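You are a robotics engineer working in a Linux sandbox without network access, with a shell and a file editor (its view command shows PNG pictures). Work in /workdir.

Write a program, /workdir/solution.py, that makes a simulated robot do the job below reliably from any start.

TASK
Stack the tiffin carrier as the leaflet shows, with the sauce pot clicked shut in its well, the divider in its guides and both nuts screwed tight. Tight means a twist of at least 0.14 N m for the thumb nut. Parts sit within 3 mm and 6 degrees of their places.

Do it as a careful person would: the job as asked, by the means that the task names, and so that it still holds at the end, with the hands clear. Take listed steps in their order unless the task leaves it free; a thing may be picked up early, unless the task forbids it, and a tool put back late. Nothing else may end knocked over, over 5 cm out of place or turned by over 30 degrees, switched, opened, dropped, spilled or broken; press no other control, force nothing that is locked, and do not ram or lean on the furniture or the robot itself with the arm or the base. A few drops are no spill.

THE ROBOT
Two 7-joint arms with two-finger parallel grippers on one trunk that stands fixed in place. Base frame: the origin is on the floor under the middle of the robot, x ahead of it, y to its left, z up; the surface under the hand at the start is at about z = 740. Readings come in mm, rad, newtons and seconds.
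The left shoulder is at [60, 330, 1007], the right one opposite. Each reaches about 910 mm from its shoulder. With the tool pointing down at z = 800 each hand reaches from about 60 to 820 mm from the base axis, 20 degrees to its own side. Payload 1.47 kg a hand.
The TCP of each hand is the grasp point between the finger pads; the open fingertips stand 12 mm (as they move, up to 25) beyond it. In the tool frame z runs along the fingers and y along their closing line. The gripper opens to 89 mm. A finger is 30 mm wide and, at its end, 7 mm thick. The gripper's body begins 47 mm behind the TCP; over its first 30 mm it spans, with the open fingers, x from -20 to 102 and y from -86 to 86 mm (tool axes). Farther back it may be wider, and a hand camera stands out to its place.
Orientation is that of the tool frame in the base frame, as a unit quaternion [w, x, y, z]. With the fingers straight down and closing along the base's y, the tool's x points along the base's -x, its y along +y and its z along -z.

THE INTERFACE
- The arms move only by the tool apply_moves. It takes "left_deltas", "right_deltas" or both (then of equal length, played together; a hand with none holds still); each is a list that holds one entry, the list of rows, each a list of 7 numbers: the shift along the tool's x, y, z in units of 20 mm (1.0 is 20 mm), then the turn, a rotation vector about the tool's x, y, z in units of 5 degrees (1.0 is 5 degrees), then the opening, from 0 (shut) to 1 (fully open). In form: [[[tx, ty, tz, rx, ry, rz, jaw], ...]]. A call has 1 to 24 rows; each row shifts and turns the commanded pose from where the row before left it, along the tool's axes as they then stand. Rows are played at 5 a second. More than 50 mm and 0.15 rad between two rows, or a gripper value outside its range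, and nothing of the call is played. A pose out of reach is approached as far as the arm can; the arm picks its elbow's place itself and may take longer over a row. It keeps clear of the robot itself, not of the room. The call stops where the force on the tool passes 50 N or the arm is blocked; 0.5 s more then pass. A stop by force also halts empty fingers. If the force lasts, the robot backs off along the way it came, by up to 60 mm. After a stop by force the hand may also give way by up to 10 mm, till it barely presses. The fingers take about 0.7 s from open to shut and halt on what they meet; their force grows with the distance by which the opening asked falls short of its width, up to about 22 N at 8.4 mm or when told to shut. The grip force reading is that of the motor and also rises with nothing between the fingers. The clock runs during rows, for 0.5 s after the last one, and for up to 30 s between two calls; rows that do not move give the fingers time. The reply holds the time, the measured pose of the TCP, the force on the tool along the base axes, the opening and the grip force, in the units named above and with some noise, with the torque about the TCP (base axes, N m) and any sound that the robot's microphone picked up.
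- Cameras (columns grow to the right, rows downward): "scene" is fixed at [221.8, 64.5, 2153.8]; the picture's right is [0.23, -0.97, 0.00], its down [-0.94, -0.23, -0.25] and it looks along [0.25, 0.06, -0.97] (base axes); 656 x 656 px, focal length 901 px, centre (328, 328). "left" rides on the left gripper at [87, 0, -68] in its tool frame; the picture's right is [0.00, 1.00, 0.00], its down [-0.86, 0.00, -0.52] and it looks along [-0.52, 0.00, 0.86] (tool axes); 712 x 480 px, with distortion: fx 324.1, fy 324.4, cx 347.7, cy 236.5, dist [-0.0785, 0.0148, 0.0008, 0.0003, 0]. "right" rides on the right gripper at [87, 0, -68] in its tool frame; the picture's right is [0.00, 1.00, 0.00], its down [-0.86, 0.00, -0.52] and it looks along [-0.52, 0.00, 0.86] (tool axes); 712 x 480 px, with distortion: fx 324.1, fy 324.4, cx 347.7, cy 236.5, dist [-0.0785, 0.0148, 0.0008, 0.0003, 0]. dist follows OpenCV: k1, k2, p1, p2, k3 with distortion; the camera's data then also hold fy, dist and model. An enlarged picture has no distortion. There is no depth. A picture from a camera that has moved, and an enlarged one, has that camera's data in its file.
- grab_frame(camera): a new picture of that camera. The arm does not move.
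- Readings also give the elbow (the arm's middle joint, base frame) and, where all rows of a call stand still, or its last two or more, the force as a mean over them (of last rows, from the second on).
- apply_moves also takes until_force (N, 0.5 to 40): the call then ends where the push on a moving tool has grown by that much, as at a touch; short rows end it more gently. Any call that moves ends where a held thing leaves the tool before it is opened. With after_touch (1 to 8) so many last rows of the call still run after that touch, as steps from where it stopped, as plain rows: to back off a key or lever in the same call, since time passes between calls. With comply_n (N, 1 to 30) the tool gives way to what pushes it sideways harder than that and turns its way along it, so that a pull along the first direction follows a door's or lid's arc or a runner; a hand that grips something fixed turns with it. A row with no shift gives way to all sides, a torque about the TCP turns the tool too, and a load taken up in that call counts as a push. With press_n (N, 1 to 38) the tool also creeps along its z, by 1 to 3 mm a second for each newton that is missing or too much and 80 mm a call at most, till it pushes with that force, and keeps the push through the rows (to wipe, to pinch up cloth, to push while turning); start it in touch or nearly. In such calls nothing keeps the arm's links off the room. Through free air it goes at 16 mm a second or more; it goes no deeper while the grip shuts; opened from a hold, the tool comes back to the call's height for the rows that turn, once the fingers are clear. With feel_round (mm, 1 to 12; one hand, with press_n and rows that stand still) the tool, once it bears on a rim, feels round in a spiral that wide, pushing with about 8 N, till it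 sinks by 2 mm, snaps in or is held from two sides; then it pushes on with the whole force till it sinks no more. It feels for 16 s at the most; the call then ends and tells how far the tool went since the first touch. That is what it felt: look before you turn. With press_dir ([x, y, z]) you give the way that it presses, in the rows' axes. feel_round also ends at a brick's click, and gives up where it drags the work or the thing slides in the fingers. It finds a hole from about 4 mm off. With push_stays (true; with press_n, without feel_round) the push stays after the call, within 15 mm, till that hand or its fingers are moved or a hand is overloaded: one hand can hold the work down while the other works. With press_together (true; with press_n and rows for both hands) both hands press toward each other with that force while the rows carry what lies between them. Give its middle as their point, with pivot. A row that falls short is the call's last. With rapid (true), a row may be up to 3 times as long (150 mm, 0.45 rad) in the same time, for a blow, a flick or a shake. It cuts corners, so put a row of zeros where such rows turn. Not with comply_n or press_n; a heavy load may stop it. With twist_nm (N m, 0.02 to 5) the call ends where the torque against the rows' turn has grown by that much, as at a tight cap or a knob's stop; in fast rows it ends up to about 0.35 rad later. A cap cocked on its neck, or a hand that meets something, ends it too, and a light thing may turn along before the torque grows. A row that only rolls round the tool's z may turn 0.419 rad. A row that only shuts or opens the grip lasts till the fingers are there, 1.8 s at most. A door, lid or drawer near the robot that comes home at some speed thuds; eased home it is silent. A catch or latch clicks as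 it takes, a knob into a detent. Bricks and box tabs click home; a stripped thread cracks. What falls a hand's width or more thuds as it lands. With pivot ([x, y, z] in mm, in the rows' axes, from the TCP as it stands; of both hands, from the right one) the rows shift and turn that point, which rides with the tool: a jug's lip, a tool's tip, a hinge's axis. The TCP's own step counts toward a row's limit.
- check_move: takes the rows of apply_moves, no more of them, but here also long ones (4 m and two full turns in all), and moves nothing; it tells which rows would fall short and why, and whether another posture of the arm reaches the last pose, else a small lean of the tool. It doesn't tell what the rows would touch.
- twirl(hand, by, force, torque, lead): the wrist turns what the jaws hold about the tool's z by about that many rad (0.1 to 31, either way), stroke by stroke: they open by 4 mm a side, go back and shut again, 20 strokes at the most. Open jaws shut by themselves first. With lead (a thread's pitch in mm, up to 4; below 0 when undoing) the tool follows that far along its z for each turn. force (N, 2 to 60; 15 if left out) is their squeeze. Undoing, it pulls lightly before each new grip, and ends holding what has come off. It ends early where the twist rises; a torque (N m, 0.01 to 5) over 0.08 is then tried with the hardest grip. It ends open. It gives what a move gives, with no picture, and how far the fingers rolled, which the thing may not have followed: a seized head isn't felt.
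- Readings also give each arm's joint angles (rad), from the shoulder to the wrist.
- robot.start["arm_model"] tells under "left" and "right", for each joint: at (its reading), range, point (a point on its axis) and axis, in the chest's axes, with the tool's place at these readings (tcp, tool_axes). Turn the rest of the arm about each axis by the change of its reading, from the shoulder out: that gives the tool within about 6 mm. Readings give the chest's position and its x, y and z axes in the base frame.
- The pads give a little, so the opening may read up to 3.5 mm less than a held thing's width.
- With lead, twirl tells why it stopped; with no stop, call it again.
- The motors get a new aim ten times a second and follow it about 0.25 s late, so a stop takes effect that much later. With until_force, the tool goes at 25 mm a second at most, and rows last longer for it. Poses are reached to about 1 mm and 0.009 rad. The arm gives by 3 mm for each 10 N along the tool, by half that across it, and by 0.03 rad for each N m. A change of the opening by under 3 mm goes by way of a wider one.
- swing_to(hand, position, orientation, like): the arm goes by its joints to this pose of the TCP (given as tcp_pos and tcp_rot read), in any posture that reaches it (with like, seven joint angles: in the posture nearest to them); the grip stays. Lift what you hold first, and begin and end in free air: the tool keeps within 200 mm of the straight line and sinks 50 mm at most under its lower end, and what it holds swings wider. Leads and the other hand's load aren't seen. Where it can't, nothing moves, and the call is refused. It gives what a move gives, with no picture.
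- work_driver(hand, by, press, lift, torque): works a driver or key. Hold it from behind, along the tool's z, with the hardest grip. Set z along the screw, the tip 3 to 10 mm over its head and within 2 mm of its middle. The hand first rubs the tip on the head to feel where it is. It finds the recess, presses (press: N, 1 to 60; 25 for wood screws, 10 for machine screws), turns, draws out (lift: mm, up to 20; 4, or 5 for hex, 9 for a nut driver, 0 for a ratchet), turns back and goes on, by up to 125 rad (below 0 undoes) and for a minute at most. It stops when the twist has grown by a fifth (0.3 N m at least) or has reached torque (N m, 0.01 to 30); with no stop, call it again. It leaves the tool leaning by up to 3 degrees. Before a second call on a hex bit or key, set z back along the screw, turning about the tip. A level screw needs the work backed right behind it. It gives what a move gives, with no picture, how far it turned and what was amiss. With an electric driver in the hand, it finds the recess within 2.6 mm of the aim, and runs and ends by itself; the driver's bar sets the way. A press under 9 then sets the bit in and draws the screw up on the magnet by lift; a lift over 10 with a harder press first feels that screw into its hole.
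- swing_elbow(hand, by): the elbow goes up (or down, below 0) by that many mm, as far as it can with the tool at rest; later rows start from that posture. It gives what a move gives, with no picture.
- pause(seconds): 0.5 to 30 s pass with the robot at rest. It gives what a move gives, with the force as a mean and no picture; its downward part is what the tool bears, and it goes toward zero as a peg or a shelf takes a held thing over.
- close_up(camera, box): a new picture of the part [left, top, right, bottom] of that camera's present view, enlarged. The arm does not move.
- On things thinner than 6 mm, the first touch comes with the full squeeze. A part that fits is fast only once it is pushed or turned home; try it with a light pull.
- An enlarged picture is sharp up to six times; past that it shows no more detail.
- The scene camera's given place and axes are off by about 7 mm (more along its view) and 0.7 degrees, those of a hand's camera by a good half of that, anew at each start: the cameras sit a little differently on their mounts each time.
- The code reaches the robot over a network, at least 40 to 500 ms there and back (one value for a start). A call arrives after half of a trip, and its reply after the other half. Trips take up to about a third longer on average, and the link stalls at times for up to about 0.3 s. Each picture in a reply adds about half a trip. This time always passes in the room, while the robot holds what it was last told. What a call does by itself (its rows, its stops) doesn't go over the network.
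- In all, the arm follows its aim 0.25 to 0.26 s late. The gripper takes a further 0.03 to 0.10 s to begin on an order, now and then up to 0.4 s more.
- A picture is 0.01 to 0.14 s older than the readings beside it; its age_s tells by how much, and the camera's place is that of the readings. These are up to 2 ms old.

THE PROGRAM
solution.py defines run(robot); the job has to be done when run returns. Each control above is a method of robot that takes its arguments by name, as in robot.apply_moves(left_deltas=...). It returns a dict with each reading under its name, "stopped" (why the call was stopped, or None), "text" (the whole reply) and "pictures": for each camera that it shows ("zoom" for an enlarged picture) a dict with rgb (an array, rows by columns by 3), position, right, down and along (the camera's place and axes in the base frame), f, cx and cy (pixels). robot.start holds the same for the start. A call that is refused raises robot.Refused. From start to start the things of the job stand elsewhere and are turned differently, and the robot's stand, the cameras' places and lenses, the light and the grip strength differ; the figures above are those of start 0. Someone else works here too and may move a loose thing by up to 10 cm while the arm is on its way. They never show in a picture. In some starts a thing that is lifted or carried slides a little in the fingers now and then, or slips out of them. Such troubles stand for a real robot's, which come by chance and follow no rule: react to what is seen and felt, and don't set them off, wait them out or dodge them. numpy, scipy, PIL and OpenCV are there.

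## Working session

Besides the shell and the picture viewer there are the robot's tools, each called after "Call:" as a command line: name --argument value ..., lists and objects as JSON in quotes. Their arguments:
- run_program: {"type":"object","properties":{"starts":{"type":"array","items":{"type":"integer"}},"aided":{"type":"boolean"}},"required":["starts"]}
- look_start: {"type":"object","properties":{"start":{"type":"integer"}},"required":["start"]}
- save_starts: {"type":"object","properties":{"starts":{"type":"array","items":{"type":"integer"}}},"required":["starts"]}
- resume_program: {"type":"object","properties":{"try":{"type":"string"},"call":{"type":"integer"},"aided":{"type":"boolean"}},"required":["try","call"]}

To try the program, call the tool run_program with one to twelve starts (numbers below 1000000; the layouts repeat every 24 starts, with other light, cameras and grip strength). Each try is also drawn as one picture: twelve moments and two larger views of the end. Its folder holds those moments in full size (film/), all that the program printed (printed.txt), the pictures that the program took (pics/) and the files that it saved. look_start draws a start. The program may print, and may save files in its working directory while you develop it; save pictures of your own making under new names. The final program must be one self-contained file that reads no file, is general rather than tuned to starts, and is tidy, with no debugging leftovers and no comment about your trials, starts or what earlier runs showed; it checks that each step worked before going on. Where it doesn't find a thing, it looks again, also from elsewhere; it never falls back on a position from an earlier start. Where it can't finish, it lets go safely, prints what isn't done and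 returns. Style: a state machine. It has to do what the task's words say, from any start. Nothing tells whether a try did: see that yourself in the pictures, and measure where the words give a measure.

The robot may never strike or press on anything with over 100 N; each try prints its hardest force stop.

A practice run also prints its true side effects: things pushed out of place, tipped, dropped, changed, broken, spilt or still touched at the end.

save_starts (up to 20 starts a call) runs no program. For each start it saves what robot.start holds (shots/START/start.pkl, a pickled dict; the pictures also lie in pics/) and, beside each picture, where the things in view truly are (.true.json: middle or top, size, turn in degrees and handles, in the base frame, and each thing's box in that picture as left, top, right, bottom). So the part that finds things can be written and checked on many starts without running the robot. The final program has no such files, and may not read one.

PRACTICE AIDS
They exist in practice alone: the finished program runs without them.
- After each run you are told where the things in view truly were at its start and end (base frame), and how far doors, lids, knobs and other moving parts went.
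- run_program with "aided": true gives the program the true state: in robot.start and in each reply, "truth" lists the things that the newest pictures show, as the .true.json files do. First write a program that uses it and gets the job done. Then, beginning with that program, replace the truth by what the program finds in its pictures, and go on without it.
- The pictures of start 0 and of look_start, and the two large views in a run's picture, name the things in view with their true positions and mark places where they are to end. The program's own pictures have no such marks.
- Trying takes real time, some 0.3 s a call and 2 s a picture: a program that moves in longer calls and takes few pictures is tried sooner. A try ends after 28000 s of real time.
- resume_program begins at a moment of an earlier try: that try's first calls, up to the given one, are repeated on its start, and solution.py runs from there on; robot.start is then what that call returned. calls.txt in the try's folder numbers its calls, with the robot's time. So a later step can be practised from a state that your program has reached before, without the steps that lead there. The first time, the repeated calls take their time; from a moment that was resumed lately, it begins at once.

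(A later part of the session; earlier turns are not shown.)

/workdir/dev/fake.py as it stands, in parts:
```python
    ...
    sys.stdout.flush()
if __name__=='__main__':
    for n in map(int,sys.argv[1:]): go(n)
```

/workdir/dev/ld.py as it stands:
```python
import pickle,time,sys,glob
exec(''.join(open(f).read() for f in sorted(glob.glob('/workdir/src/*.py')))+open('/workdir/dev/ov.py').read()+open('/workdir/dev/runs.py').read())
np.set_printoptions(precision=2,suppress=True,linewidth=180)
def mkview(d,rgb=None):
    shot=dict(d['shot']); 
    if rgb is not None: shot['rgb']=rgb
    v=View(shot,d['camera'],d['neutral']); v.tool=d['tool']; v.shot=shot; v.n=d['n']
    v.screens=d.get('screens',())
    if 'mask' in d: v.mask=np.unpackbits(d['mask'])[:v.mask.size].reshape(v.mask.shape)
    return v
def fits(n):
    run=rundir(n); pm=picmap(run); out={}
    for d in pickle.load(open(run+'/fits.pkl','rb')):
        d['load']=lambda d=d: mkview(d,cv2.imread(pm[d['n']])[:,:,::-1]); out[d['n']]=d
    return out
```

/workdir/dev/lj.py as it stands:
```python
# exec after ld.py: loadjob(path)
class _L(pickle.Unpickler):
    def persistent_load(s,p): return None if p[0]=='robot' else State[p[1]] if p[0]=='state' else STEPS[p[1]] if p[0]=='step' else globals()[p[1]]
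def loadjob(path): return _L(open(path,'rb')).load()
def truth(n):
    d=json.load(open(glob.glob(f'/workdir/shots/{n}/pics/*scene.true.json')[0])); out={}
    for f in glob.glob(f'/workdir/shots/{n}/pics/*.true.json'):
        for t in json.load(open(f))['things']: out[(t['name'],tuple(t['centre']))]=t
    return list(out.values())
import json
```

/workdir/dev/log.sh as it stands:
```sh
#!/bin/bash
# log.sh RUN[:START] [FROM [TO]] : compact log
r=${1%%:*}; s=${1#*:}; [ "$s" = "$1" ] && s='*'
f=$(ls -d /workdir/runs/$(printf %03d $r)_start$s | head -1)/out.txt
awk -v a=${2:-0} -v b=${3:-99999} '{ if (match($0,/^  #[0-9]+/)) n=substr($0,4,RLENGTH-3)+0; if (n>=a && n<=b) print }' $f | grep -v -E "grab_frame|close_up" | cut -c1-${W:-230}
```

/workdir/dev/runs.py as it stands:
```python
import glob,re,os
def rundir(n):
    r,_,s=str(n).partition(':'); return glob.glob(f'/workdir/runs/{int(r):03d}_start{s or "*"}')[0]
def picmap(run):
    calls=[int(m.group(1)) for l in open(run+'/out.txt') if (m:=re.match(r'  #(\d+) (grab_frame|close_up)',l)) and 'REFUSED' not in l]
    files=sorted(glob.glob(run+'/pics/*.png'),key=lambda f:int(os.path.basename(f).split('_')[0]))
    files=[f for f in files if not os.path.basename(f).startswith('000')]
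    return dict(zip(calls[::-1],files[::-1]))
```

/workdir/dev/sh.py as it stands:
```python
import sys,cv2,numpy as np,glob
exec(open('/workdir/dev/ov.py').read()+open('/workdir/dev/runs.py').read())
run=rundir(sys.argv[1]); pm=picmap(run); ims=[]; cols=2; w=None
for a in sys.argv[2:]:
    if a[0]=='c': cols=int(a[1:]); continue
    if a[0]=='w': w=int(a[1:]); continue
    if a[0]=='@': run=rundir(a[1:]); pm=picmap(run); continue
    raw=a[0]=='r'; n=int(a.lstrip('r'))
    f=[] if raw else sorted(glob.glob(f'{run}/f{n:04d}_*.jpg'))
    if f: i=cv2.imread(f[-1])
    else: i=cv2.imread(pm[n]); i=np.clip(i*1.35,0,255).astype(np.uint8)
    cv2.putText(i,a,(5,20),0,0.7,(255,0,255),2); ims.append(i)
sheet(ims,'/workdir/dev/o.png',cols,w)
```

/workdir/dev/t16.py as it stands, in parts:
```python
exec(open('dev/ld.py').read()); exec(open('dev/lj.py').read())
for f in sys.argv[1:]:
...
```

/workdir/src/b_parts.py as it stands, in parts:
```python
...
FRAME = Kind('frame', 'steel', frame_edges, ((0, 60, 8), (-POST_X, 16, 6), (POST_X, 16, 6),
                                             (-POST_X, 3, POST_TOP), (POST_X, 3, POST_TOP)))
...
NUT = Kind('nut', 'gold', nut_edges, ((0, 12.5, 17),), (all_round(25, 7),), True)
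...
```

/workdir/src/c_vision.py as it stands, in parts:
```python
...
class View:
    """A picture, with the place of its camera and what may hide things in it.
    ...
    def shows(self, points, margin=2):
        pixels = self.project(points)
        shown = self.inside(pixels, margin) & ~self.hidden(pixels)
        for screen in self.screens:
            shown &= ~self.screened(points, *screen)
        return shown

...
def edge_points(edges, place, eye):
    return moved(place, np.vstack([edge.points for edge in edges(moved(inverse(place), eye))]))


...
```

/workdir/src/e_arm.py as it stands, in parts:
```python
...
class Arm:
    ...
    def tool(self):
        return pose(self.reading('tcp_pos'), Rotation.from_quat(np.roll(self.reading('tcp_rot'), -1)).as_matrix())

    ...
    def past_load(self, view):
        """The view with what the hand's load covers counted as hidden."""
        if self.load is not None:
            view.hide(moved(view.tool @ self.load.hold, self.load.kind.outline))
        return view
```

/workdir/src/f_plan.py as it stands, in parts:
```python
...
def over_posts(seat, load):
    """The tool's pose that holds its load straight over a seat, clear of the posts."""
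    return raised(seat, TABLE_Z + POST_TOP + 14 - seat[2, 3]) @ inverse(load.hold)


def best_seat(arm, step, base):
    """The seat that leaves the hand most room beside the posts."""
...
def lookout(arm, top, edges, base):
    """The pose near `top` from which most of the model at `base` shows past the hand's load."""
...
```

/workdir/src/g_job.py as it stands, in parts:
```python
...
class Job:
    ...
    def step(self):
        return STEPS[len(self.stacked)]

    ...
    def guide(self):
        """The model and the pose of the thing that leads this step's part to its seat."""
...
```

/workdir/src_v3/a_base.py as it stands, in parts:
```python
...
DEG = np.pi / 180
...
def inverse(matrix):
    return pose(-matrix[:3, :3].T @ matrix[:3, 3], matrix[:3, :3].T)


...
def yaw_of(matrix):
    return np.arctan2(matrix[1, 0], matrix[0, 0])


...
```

View /workdir/dev/o.png

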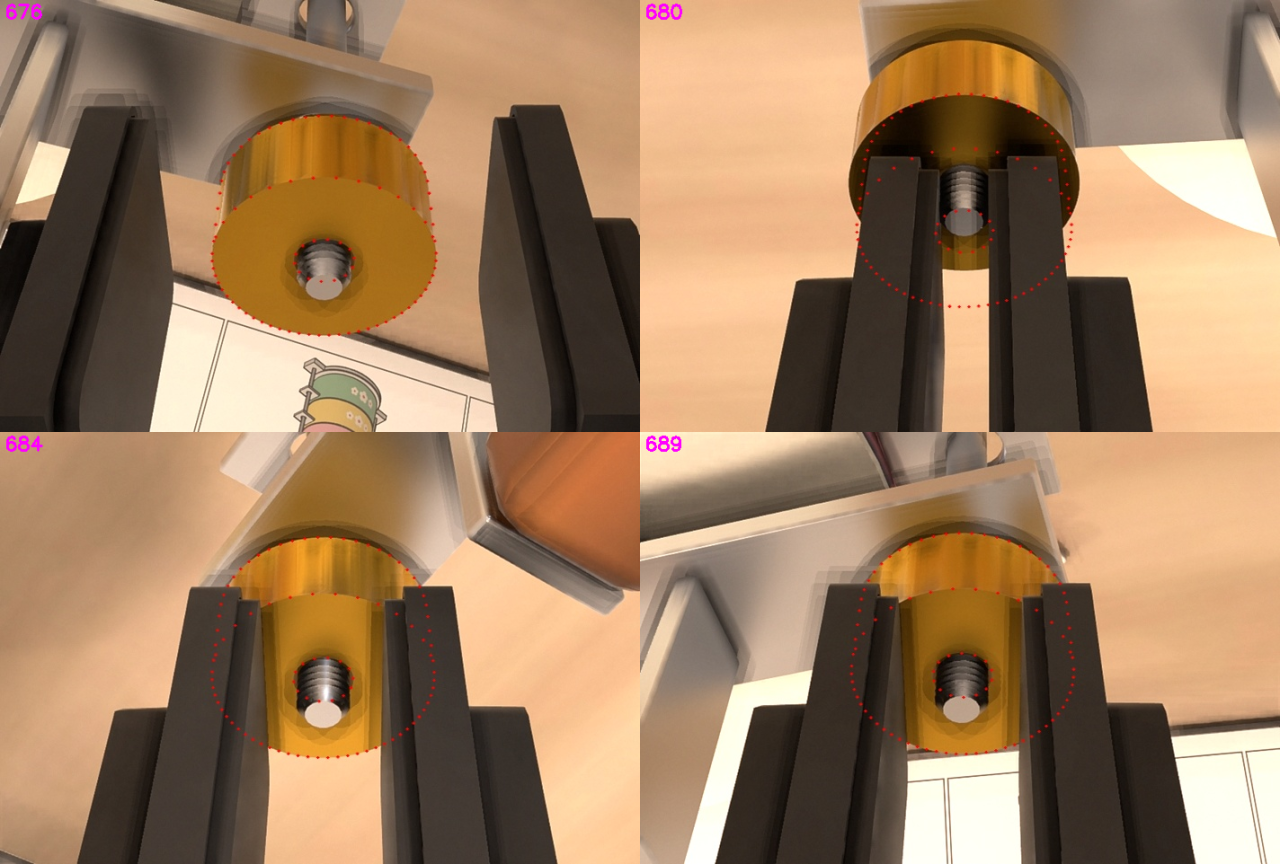

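View /workdir/runs/016_start23/film.png

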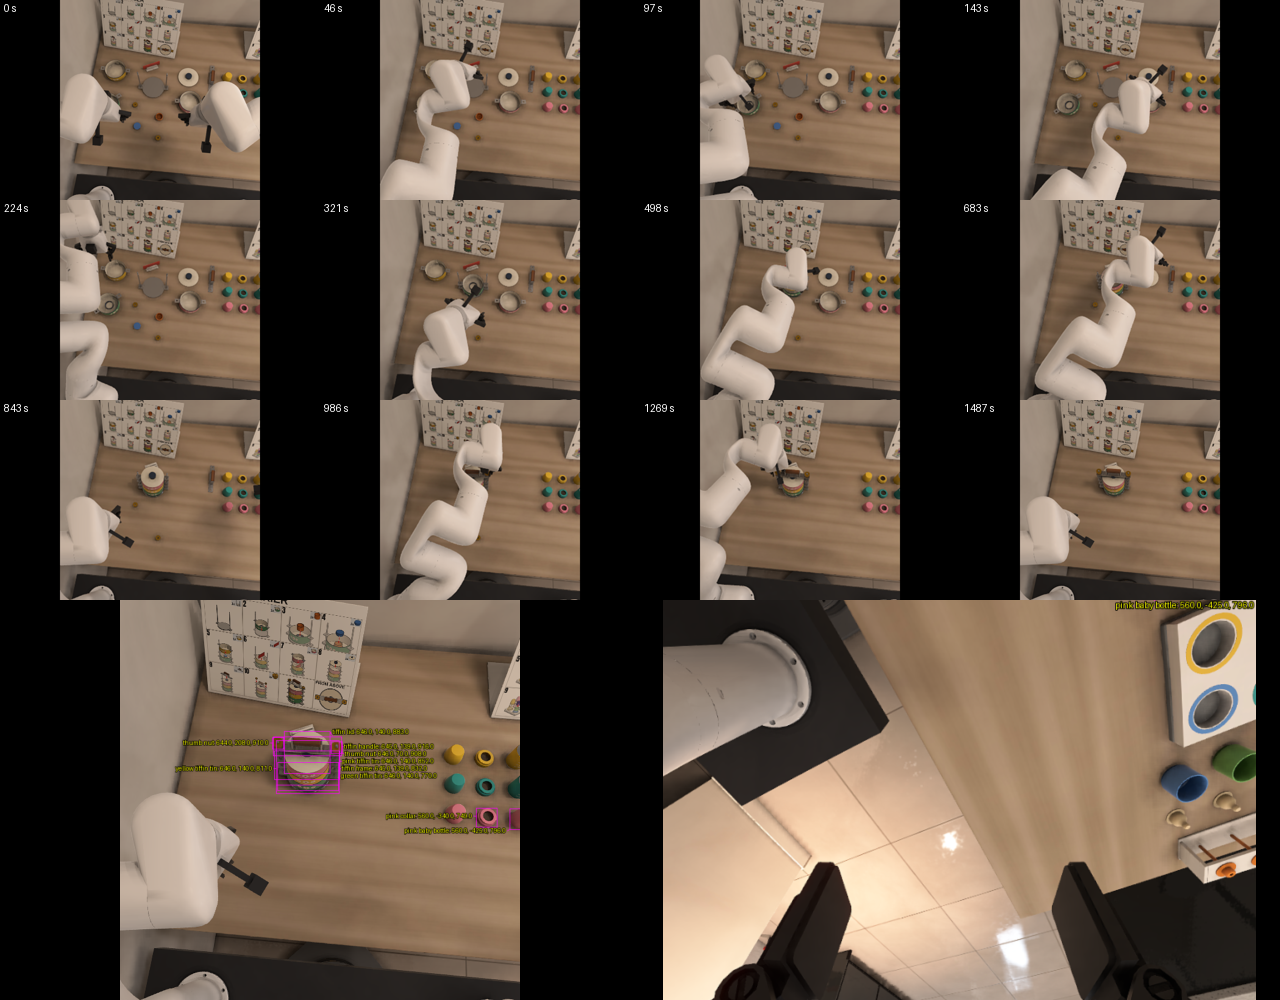

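```bash
cd /workdir; W=175 dev/log.sh 16:40 398 416 | grep -v 'SPOT\|pause';  W=175 dev/log.sh 16:40 466 492 | grep -v 'SPOT\|pause'; python3 dev/sh.py 16:40 377 r406 r415 r484 r474 r487 c3 w560
```

```text
  #398 713s apply2 l [421.4, -109.2, 788.8] w4.9 F[-0.03, -0.25, 0.24] M[0.01, -0.03, -0.02]  
 FIT take_hold tin_edges #400 at [451.37 -64.74 740.  ] yaw 146.2 tilt 0.0 moved [0.74 0.29 0.  ] [ 0.    0.   -0.04] agree 0.97
 FIT read_hold tin_edges #400 at [451.34 -64.51 739.88] yaw 146.1 tilt 0.2 moved [-0.03  0.23 -0.12] [ 0.17 -0.05 -0.14] agree 1.00
  #401 717s apply4 l [419.4, -108.9, 813.2] w4.9 F[0.5, 0.2, -2.0] M[-0.07, 0.01, 0.0]  
== state_align step 5 call 401 real 1248
  #402 720s apply9 l [418.8, -108.7, 1025.3] w4.9 F[-0.1, -0.3, -1.4] M[-0.06, 0.04, 0.0]  
  #403 723s swing l [652.1, 142.4, 1024.6] w4.9 F[0.3, -0.6, -1.0] M[0.05, 0.09, 0.04]  
  #404 724s apply2 l [652.9, 140.7, 988.4] w4.9 F[-0.2, -0.1, -0.2] M[0.01, 0.04, 0.01]  
   miss [ 0.85 -1.56  1.6 ]
 FIT read_hold tin_edges #406 at [707.22 137.93 934.26] yaw 80.3 tilt 5.0 moved [ 0.64  3.24 -5.  ] [-0.13 -4.96 -2.7 ] agree 0.40
 FIT read_hold tin_edges #406 at [706.55 135.05 925.28] yaw 81.2 tilt 0.6 moved [ -0.03   0.35 -13.99] [ 0.45  0.21 -1.83] agree 0.69
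!! slid pink tin ALIGN [-2.3 -0.4 13.6] [-0.4  0.2  1.8]
 FIT state_align posts #407 at [647.99 142.21 740.  ] yaw 81.0 tilt 0.0 moved [ 2.29 -0.7   0.  ] [ 0.   0.  -1.9] agree 0.82
 FIT state_align tin_edges #407 at [645.95 140.84 789.  ] yaw -97.2 tilt 0.0 moved [-2.66  0.76  0.  ] [0.   0.   1.44] agree 0.74
  #408 729s apply3 l [594.2, 147.3, 1001.3] w4.9 F[-0.2, 0.1, -2.0] M[0.0, 0.12, 0.0]  
== state_enter step 5 call 408 real 1270
  #409 731s apply4 l [593.3, 148.2, 957.1] w4.9 F[-0.6, -0.5, -2.5] M[-0.05, 0.04, -0.01]  
 FIT read_hold tin_edges #411 at [646.73 142.42 893.92] yaw 81.4 tilt 1.1 moved [-0.48  0.05 -0.97] [0.74 0.24 0.51] agree 0.85
 FIT read_hold tin_edges #411 at [646.72 142.42 893.93] yaw 81.4 tilt 1.1 moved [-0.49  0.04 -0.96] [0.74 0.25 0.5 ] agree 0.85
!! slid pink tin ENTER [ 0.3 -0.3  0.3] [-0.8  0.2 -0.5]
  #412 734s apply1 l [593.1, 148.9, 954.2] w4.9 F[0.4, -0.6, -1.8] M[0.0, 0.09, 0.01]  
  #413 738s apply12 l [593.0, 148.9, 944.7] w4.9 F[-0.2, 0.9, 0.4] M[0.09, -0.02, -0.01] {'until_force': 3.0, 'comply_n': 2} stopped in row 12: TOUCH 
   height 52.2 tilt 0.6 (ease_down)
 FIT read_hold tin_edges #415 at [647.94 144.21 884.61] yaw 81.4 tilt 2.4 moved [0.38 1.2  2.21] [-0.82 -1.67  0.55] agree 0.95
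 FIT read_hold tin_edges #415 at [647.76 144.33 884.83] yaw 81.5 tilt 2.5 moved [0.2  1.32 2.44] [-0.67 -1.85  0.62] agree 0.96
!! slid pink tin ENTER [ 1.   0.7 -1.3] [ 0.9 -1.7 -0.5]
   height 54.7 tilt 2.4 (state_enter)
!! TROUBLE state_enter the pink tin does not find its way in
ENTER: the pink tin does not find its way in
== state_recover step 5 call 415 real 1293
  #416 743s apply9 l [593.8, 149.5, 986.1] w4.9 F[-1.0, -0.1, -0.8] M[0.02, 0.08, 0.01] {'until_force': 10, 'comply_n': 2} 
 FIT take_hold tin_edges #466 at [460.08 -59.7  740.  ] yaw 146.7 tilt 0.0 moved [-0.38 -0.1   0.  ] [ 0.    0.   -0.01] agree 1.00
 FIT read_hold tin_edges #466 at [460.09 -59.77 740.05] yaw 146.7 tilt 0.1 moved [ 0.01 -0.08  0.05] [ 0.04  0.03 -0.02] agree 1.00
  #467 829s apply4 l [431.8, -104.1, 813.9] w5.0 F[-0.2, 0.2, -2.4] M[-0.05, 0.05, -0.01]  
== state_align step 5 call 467 real 1407
  #468 832s apply9 l [430.9, -103.8, 1024.5] w5.0 F[-0.4, 0.6, -1.9] M[-0.04, 0.07, 0.0]  
  #469 835s swing l [655.4, 141.4, 1024.4] w5.0 F[-0.1, -0.6, -2.0] M[0.03, 0.04, -0.02]  
  #470 836s apply2 l [654.8, 141.3, 987.3] w5.0 F[0.4, 0.1, -1.9] M[-0.01, 0.06, 0.0]  
 FIT read_hold tin_edges #472 at [707.56 130.62 938.47] yaw 79.6 tilt 0.7 moved [-0.32  0.09 -0.39] [ 0.52 -0.    0.13] agree 0.97
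 FIT read_hold tin_edges #472 at [708.   130.08 938.59] yaw 79.2 tilt 0.3 moved [ 0.12 -0.45 -0.27] [-0.15  0.38 -0.27] agree 0.84
 FIT state_align posts #473 at [652.19 141.49 740.  ] yaw 77.9 tilt 0.0 moved [ 2.39 -0.86  0.  ] [ 0.    0.   -1.56] agree 0.88
 FIT state_align tin_edges #473 at [652.72 141.63 789.  ] yaw -102.4 tilt 0.0 moved [0.03 2.3  0.  ] [ 0.    0.   -0.68] agree 0.51
  #474 841s apply3 l [600.3, 152.3, 988.7] w5.0 F[0.3, 0.0, -2.0] M[0.03, 0.08, 0.01]  
   miss [ 0.9  -0.93  2.7 ]
== state_enter step 5 call 474 real 1427
  #475 842s apply4 l [599.6, 152.2, 941.9] w5.0 F[-0.6, 0.2, -1.2] M[0.02, 0.09, 0.02]  
 FIT read_hold tin_edges #477 at [652.05 140.25 893.79] yaw 78.0 tilt 0.5 moved [-0.15  0.17 -0.49] [ 0.44 -0.04  0.13] agree 0.98
 FIT read_hold tin_edges #477 at [652.06 140.25 893.79] yaw 78.0 tilt 0.5 moved [-0.14  0.17 -0.49] [ 0.42 -0.03  0.12] agree 0.98
  #478 846s apply1 l [600.2, 153.6, 938.0] w5.0 F[0.9, -0.4, -1.7] M[-0.01, 0.04, -0.03]  
  #479 849s apply11 l [599.9, 153.0, 927.3] w5.0 F[0.3, 0.5, -1.6] M[0.04, 0.03, -0.04] {'until_force': 3.0, 'comply_n': 2} 
   height 49.3 tilt 0.3 (ease_down)
 FIT read_hold tin_edges #481 at [652.88 140.47 878.58] yaw 77.2 tilt 0.6 moved [ 0.31 -0.27 -0.41] [-0.23  0.24 -0.48] agree 0.83
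 FIT read_hold tin_edges #481 at [652.9  140.49 878.56] yaw 77.3 tilt 0.6 moved [ 0.33 -0.25 -0.43] [-0.23  0.24 -0.4 ] agree 0.83
   height 48.9 tilt 0.3 (state_enter)
  #482 857s apply24 l [600.0, 152.7, 905.5] w5.0 F[0.4, -0.7, -2.2] M[0.04, 0.08, -0.02] {'until_force': 3.0, 'comply_n': 2} stopped in row 24: TOUCH 
   height 27.3 tilt 0.4 (ease_down)
  #483 863s apply24 l [600.1, 152.9, 885.8] w5.0 F[-0.3, -0.7, -2.7] M[0.0, 0.1, -0.02] {'press_n': 2} 
  #484 864s apply1 l [599.4, 153.0, 885.4] w5.0 F[-0.5, 1.2, -1.7] M[0.04, 0.05, -0.01] {'until_force': 3.0, 'comply_n': 2} 
   height 7.1 tilt 0.4 (ease_down)
== state_seat step 5 call 484 real 1481
   height 7.1 tilt 0.4 (state_seat)
  #485 865s apply1 l [600.2, 153.6, 885.3] w5.0 F[-0.1, -0.2, -3.0] M[0.0, 0.06, -0.04] {'until_force': 3} 
  #486 867s apply15 l [600.0, 153.9, 881.1] w5.0 F[-0.2, -0.2, -1.1] M[-0.01, 0.04, 0.0] {'until_force': 3.0} stopped in row 8: TOUCH 
 FIT read_hold tin_edges #488 at [653.41 142.42 833.61] yaw 78.3 tilt 0.4 moved [ 0.19  0.27 -0.13] [ 0.04 -0.25  0.13] agree 0.95
 FIT read_hold tin_edges #488 at [653.41 142.42 833.61] yaw 78.3 tilt 0.4 moved [ 0.19  0.27 -0.13] [ 0.04 -0.25  0.13] agree 0.95
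   height 3.7 tilt 0.4 (state_seat)
  #489 875s apply24 l [600.1, 153.3, 880.7] w5.0 F[-1.0, -0.4, -0.2] M[-0.12, -0.14, -0.03] {'press_n': 2} 
  #490 877s apply11 l [599.4, 153.5, 880.3] w5.0 F[1.4, 0.6, 1.0] M[-0.05, -0.1, -0.06] {'until_force': 3.0} stopped in row 6: TOUCH 
 FIT read_hold tin_edges #492 at [652.51 141.73 833.37] yaw 77.8 tilt 0.8 moved [0.38 0.12 0.16] [-0.28 -0.24 -0.06] agree 0.94
 FIT read_hold tin_edges #492 at [652.52 141.74 833.36] yaw 77.8 tilt 0.8 moved [0.38 0.12 0.16] [-0.28 -0.24 -0.06] agree 0.94
   height 3.2 tilt 0.5 (state_seat)
   height 3.2 tilt 0.5 (state_seat)Traceback (most recent call last):
  File "/workdir/dev/sh.py", line 11, in <module>
    else: i=cv2.imread(pm[n]); i=np.clip(i*1.35,0,255).astype(np.uint8)
                       ~~^^^
KeyError: 484
```

View /workdir/dev/o.png

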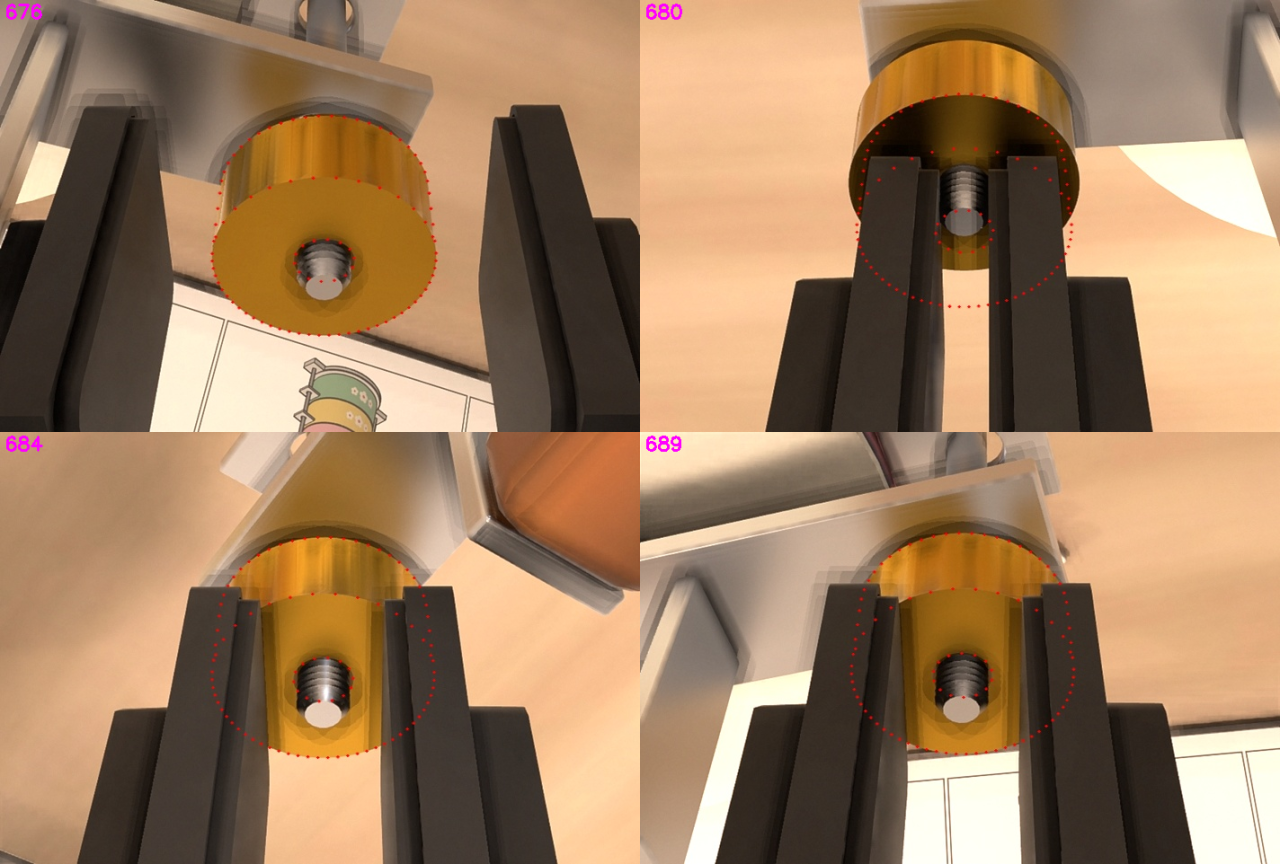

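```bash
cd /workdir; grep 'FIT state_align\|FIT measure carr' runs/016_start40/out.txt | tail -22 | cut -c1-150; python3 dev/sh.py 16:40 377 407 415 473 r492 r533 c2 w760
```

```text
 FIT state_align posts #268 at [644.68 143.44 740.  ] yaw 82.7 tilt 0.0 moved [0.51 0.74 0.  ] [0.   0.   0.12] agree 0.97
 FIT state_align tin_edges #268 at [645.47 142.26 748.  ] yaw -97.0 tilt 0.0 moved [ 1.31 -1.25  0.  ] [0.   0.   0.05] agree 0.89
 FIT measure carrier_edges #329 at [645.7  142.91 740.  ] yaw 82.9 tilt 0.0 moved [0.7  1.41 0.  ] [0.   0.   0.94] agree 0.74
 FIT state_align tin_edges #362 at [645.51 141.4  789.  ] yaw -97.3 tilt 0.0 moved [-0.88  0.6   0.  ] [ 0.    0.   -0.59] agree 0.88
 FIT state_align posts #407 at [647.99 142.21 740.  ] yaw 81.0 tilt 0.0 moved [ 2.29 -0.7   0.  ] [ 0.   0.  -1.9] agree 0.82
 FIT state_align tin_edges #407 at [645.95 140.84 789.  ] yaw -97.2 tilt 0.0 moved [-2.66  0.76  0.  ] [0.   0.   1.44] agree 0.74
 FIT state_align posts #423 at [649.79 142.35 740.  ] yaw 79.4 tilt 0.0 moved [1.8  0.14 0.  ] [ 0.   0.  -1.6] agree 0.78
 FIT state_align tin_edges #423 at [648.75 141.72 789.  ] yaw -99.5 tilt 0.0 moved [-1.6   1.51  0.  ] [0.   0.   0.74] agree 0.51
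 FIT state_align posts #473 at [652.19 141.49 740.  ] yaw 77.9 tilt 0.0 moved [ 2.39 -0.86  0.  ] [ 0.    0.   -1.56] agree 0.88
 FIT state_align tin_edges #473 at [652.72 141.63 789.  ] yaw -102.4 tilt 0.0 moved [0.03 2.3  0.  ] [ 0.    0.   -0.68] agree 0.51
 FIT state_align posts #507 at [655.33 141.43 740.  ] yaw 75.6 tilt 0.0 moved [ 3.15 -0.06  0.  ] [ 0.   0.  -2.3] agree 0.86
 FIT state_align tin_edges #507 at [655.37 139.34 789.  ] yaw -104.1 tilt 0.0 moved [-0.37  0.09  0.  ] [ 0.    0.   -0.02] agree 0.37
 FIT state_align posts #573 at [658.14 140.25 740.  ] yaw 73.4 tilt 0.0 moved [ 2.81 -1.19  0.  ] [ 0.   0.  -2.2] agree 0.90
 FIT state_align tin_edges #573 at [656.63 138.83 789.  ] yaw -104.9 tilt 0.0 moved [-1.84  0.78  0.  ] [0.   0.   1.33] agree 0.37
 FIT state_align posts #606 at [660.93 139.57 740.  ] yaw 71.2 tilt 0.0 moved [ 2.78 -0.67  0.  ] [ 0.    0.   -2.15] agree 0.88
 FIT state_align tin_edges #606 at [660.05 137.86 789.  ] yaw -107.4 tilt 0.0 moved [-1.13  0.49  0.  ] [0.   0.   0.97] agree 0.32
 FIT state_align posts #674 at [662.61 138.8  740.  ] yaw 68.9 tilt 0.0 moved [ 1.68 -0.77  0.  ] [ 0.    0.   -2.27] agree 0.84
 FIT state_align tin_edges #674 at [661.63 137.09 789.  ] yaw -109.3 tilt 0.0 moved [-1.13  0.5   0.  ] [0.   0.   1.35] agree 0.32
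 FIT state_align posts #707 at [663.94 137.87 740.  ] yaw 67.1 tilt 0.0 moved [ 1.34 -0.93  0.  ] [ 0.    0.   -1.87] agree 0.86
 FIT state_align tin_edges #707 at [662.73 136.52 789.  ] yaw -110.9 tilt 0.0 moved [-1.3   0.87  0.  ] [0.   0.   1.64] agree 0.27
 FIT state_align posts #774 at [666.53 137.44 740.  ] yaw 65.8 tilt 0.0 moved [ 2.59 -0.42  0.  ] [ 0.    0.   -1.31] agree 0.71
 FIT state_align tin_edges #774 at [668.34 136.78 789.  ] yaw -115.4 tilt 0.0 moved [1.77 1.55 0.  ] [ 0.    0.   -1.54] agree 0.32
```

View /workdir/dev/o.png

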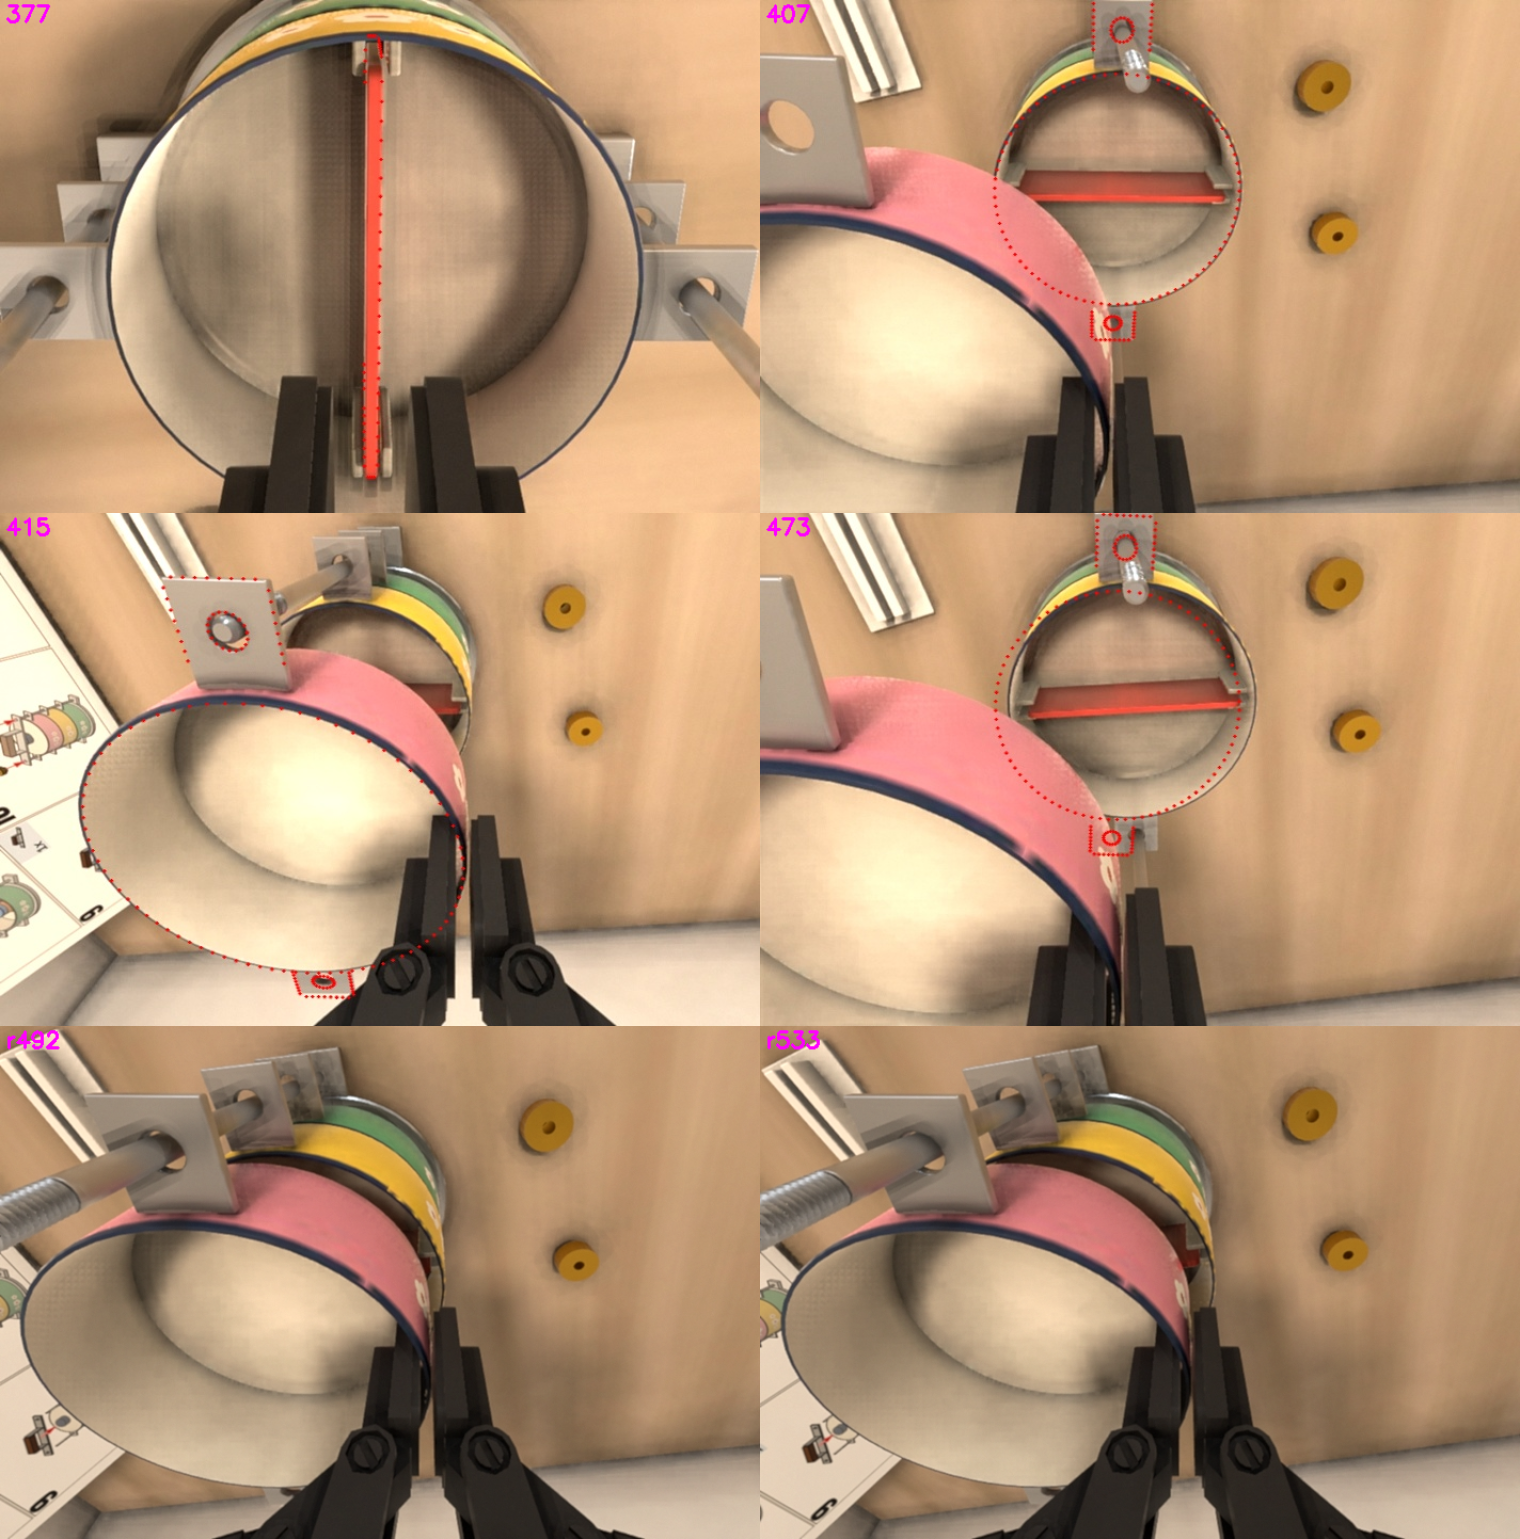

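```bash
cd /workdir; cat > dev/t17.py <<'EOF'
exec(open('dev/ld.py').read()); exec(open('dev/lj.py').read())
import re
def states(run,name):
    return [(int(m.group(1)),f'{run}/s{m.group(2)}.pkl') for m in re.finditer(rf'== state_{name} step (\d+) call (\d+)',open(run+'/out.txt').read())]
if __name__=='__main__':
  for run in sorted(glob.glob('runs/016_*')):
    out=[]; seen=set()
    for k,f in states(run,'align'):
        if k in seen: continue
        seen.add(k); job=loadjob(f); arm=job.left; edges,guide=job.guide(); top=over_posts(best_seat(arm,job.step,guide),arm.load)
        t=time.time(); tool=lookout(arm,top,edges,guide); t=time.time()-t
        view=arm.past_load(View(arm.camera.shot,tool@arm.camera.mount,tool=tool,opening=arm.width))
        P=edge_points(edges,guide,view.eye); s=view.shows(P,12); d=(inverse(top)@tool)
        sh=f'{s[:len(s)//2].mean():.1f}/{s[len(s)//2:].mean():.1f}' if job.step.guide is FRAME and job.step.kind is not NUT else f'{s.mean():.1f}'
        out.append(f'{job.step.kind.name[:4]}({d[0,3]:.0f},{d[1,3]:.0f},{yaw_of(d)/DEG:.0f}){sh}'.replace('-0,','0,').replace('-0)','0)'))
    print(run[-2:],' '.join(out),f'{t:.1f}s')
EOF
python3 dev/t17.py
```

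```text
18 gree(0,-120,0)1.0/1.0 sauc(0,0,0)1.0 stop(0,0,0)1.0 yell(0,-120,0)1.0/0.7 divi(-44,-60,0)1.0 pink(0,120,0)1.0/1.0 lid(-45,-120,0)1.0 hand(0,-60,0)1.0/1.0 nut(-45,0,0)1.0 nut(-45,0,0)1.0 0.3s
19 gree(0,120,0)1.0/1.0 sauc(0,0,0)1.0 stop(0,0,0)1.0 yell(0,-60,0)1.0/1.0 divi(-45,-60,0)1.0 pink(0,120,0)1.0/1.0 lid(-45,-120,0)1.0 hand(0,-60,0)1.0/1.0 nut(-45,0,0)1.0 nut(-45,0,0)1.0 0.3s
20 gree(0,60,0)0.2/1.0 sauc(0,0,0)1.0 stop(0,0,0)1.0 yell(0,-60,0)1.0/0.0 divi(-78,-60,0)1.0 pink(0,-60,0)1.0/0.0 lid(-45,-120,0)0.8 hand(0,60,0)1.0/1.0 nut(-45,0,0)1.0 nut(-45,0,0)1.0 0.3s
21 gree(0,-120,0)1.0/1.0 sauc(0,0,0)1.0 stop(0,0,0)1.0 yell(0,-170,0)0.8/1.0 divi(-45,-60,0)1.0 pink(0,-120,0)1.0/1.0 lid(-45,-120,0)0.9 hand(0,-60,0)1.0/1.0 nut(-45,0,0)1.0 nut(-45,0,0)1.0 0.2s
22 gree(0,-120,0)1.0/1.0 sauc(0,0,0)1.0 stop(0,0,0)1.0 yell(0,-170,0)1.0/1.0 divi(-45,-60,0)1.0 pink(0,120,0)1.0/1.0 lid(-45,-120,0)1.0 hand(0,-60,0)1.0/1.0 nut(-45,0,0)1.0 nut(-45,0,0)1.0 0.2s
23 gree(0,-120,0)1.0/1.0 sauc(0,0,0)1.0 stop(0,0,0)1.0 yell(0,-120,0)1.0/1.0 divi(-44,-60,0)1.0 pink(0,-120,0)1.0/1.0 lid(-45,-120,0)1.0 hand(0,-60,0)1.0/1.0 nut(-45,0,0)1.0 nut(-45,0,0)1.0 0.3s
28 gree(0,-120,0)1.0/1.0 sauc(0,0,0)1.0 stop(0,0,0)1.0 yell(0,-120,0)1.0/0.6 divi(-45,-60,0)1.0 pink(0,120,0)1.0/1.0 lid(-45,-120,0)1.0 hand(0,-60,0)1.0/1.0 nut(-45,0,0)1.0 nut(-45,0,0)1.0 0.3s
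33 gree(0,120,0)1.0/1.0 sauc(0,0,0)1.0 stop(0,0,0)1.0 yell(0,-120,0)1.0/1.0 divi(-45,-60,0)1.0 pink(0,120,0)1.0/1.0 lid(-45,-120,0)1.0 hand(0,-60,0)1.0/1.0 nut(-45,0,0)1.0 nut(-45,0,0)1.0 0.3s
34 gree(0,120,0)1.0/1.0 sauc(0,0,0)1.0 stop(0,0,0)1.0 yell(0,-120,0)1.0/0.9 divi(-85,-60,0)1.0 pink(0,-120,0)1.0/1.0 lid(-45,-120,0)0.9 hand(0,-60,0)1.0/1.0 nut(-45,0,0)1.0 nut(-45,0,0)1.0 0.2s
37  0.2s
40 gree(0,-60,0)1.0/0.3 sauc(0,0,0)1.0 stop(0,0,0)1.0 yell(0,60,0)1.0/1.0 divi(-44,-60,0)1.0 pink(0,-60,0)1.0/0.1 0.2s
t8 gree(0,120,0)0.9/1.0 sauc(0,0,0)1.0 stop(0,0,0)1.0 yell(0,-120,0)1.0/1.0 divi(0,-120,0)1.0 pink(0,-120,0)1.0/0.9 lid(-45,-120,0)1.0 hand(0,-120,0)1.0/1.0 nut(-45,0,0)1.0 nut(-45,0,0)1.0 0.2s
```

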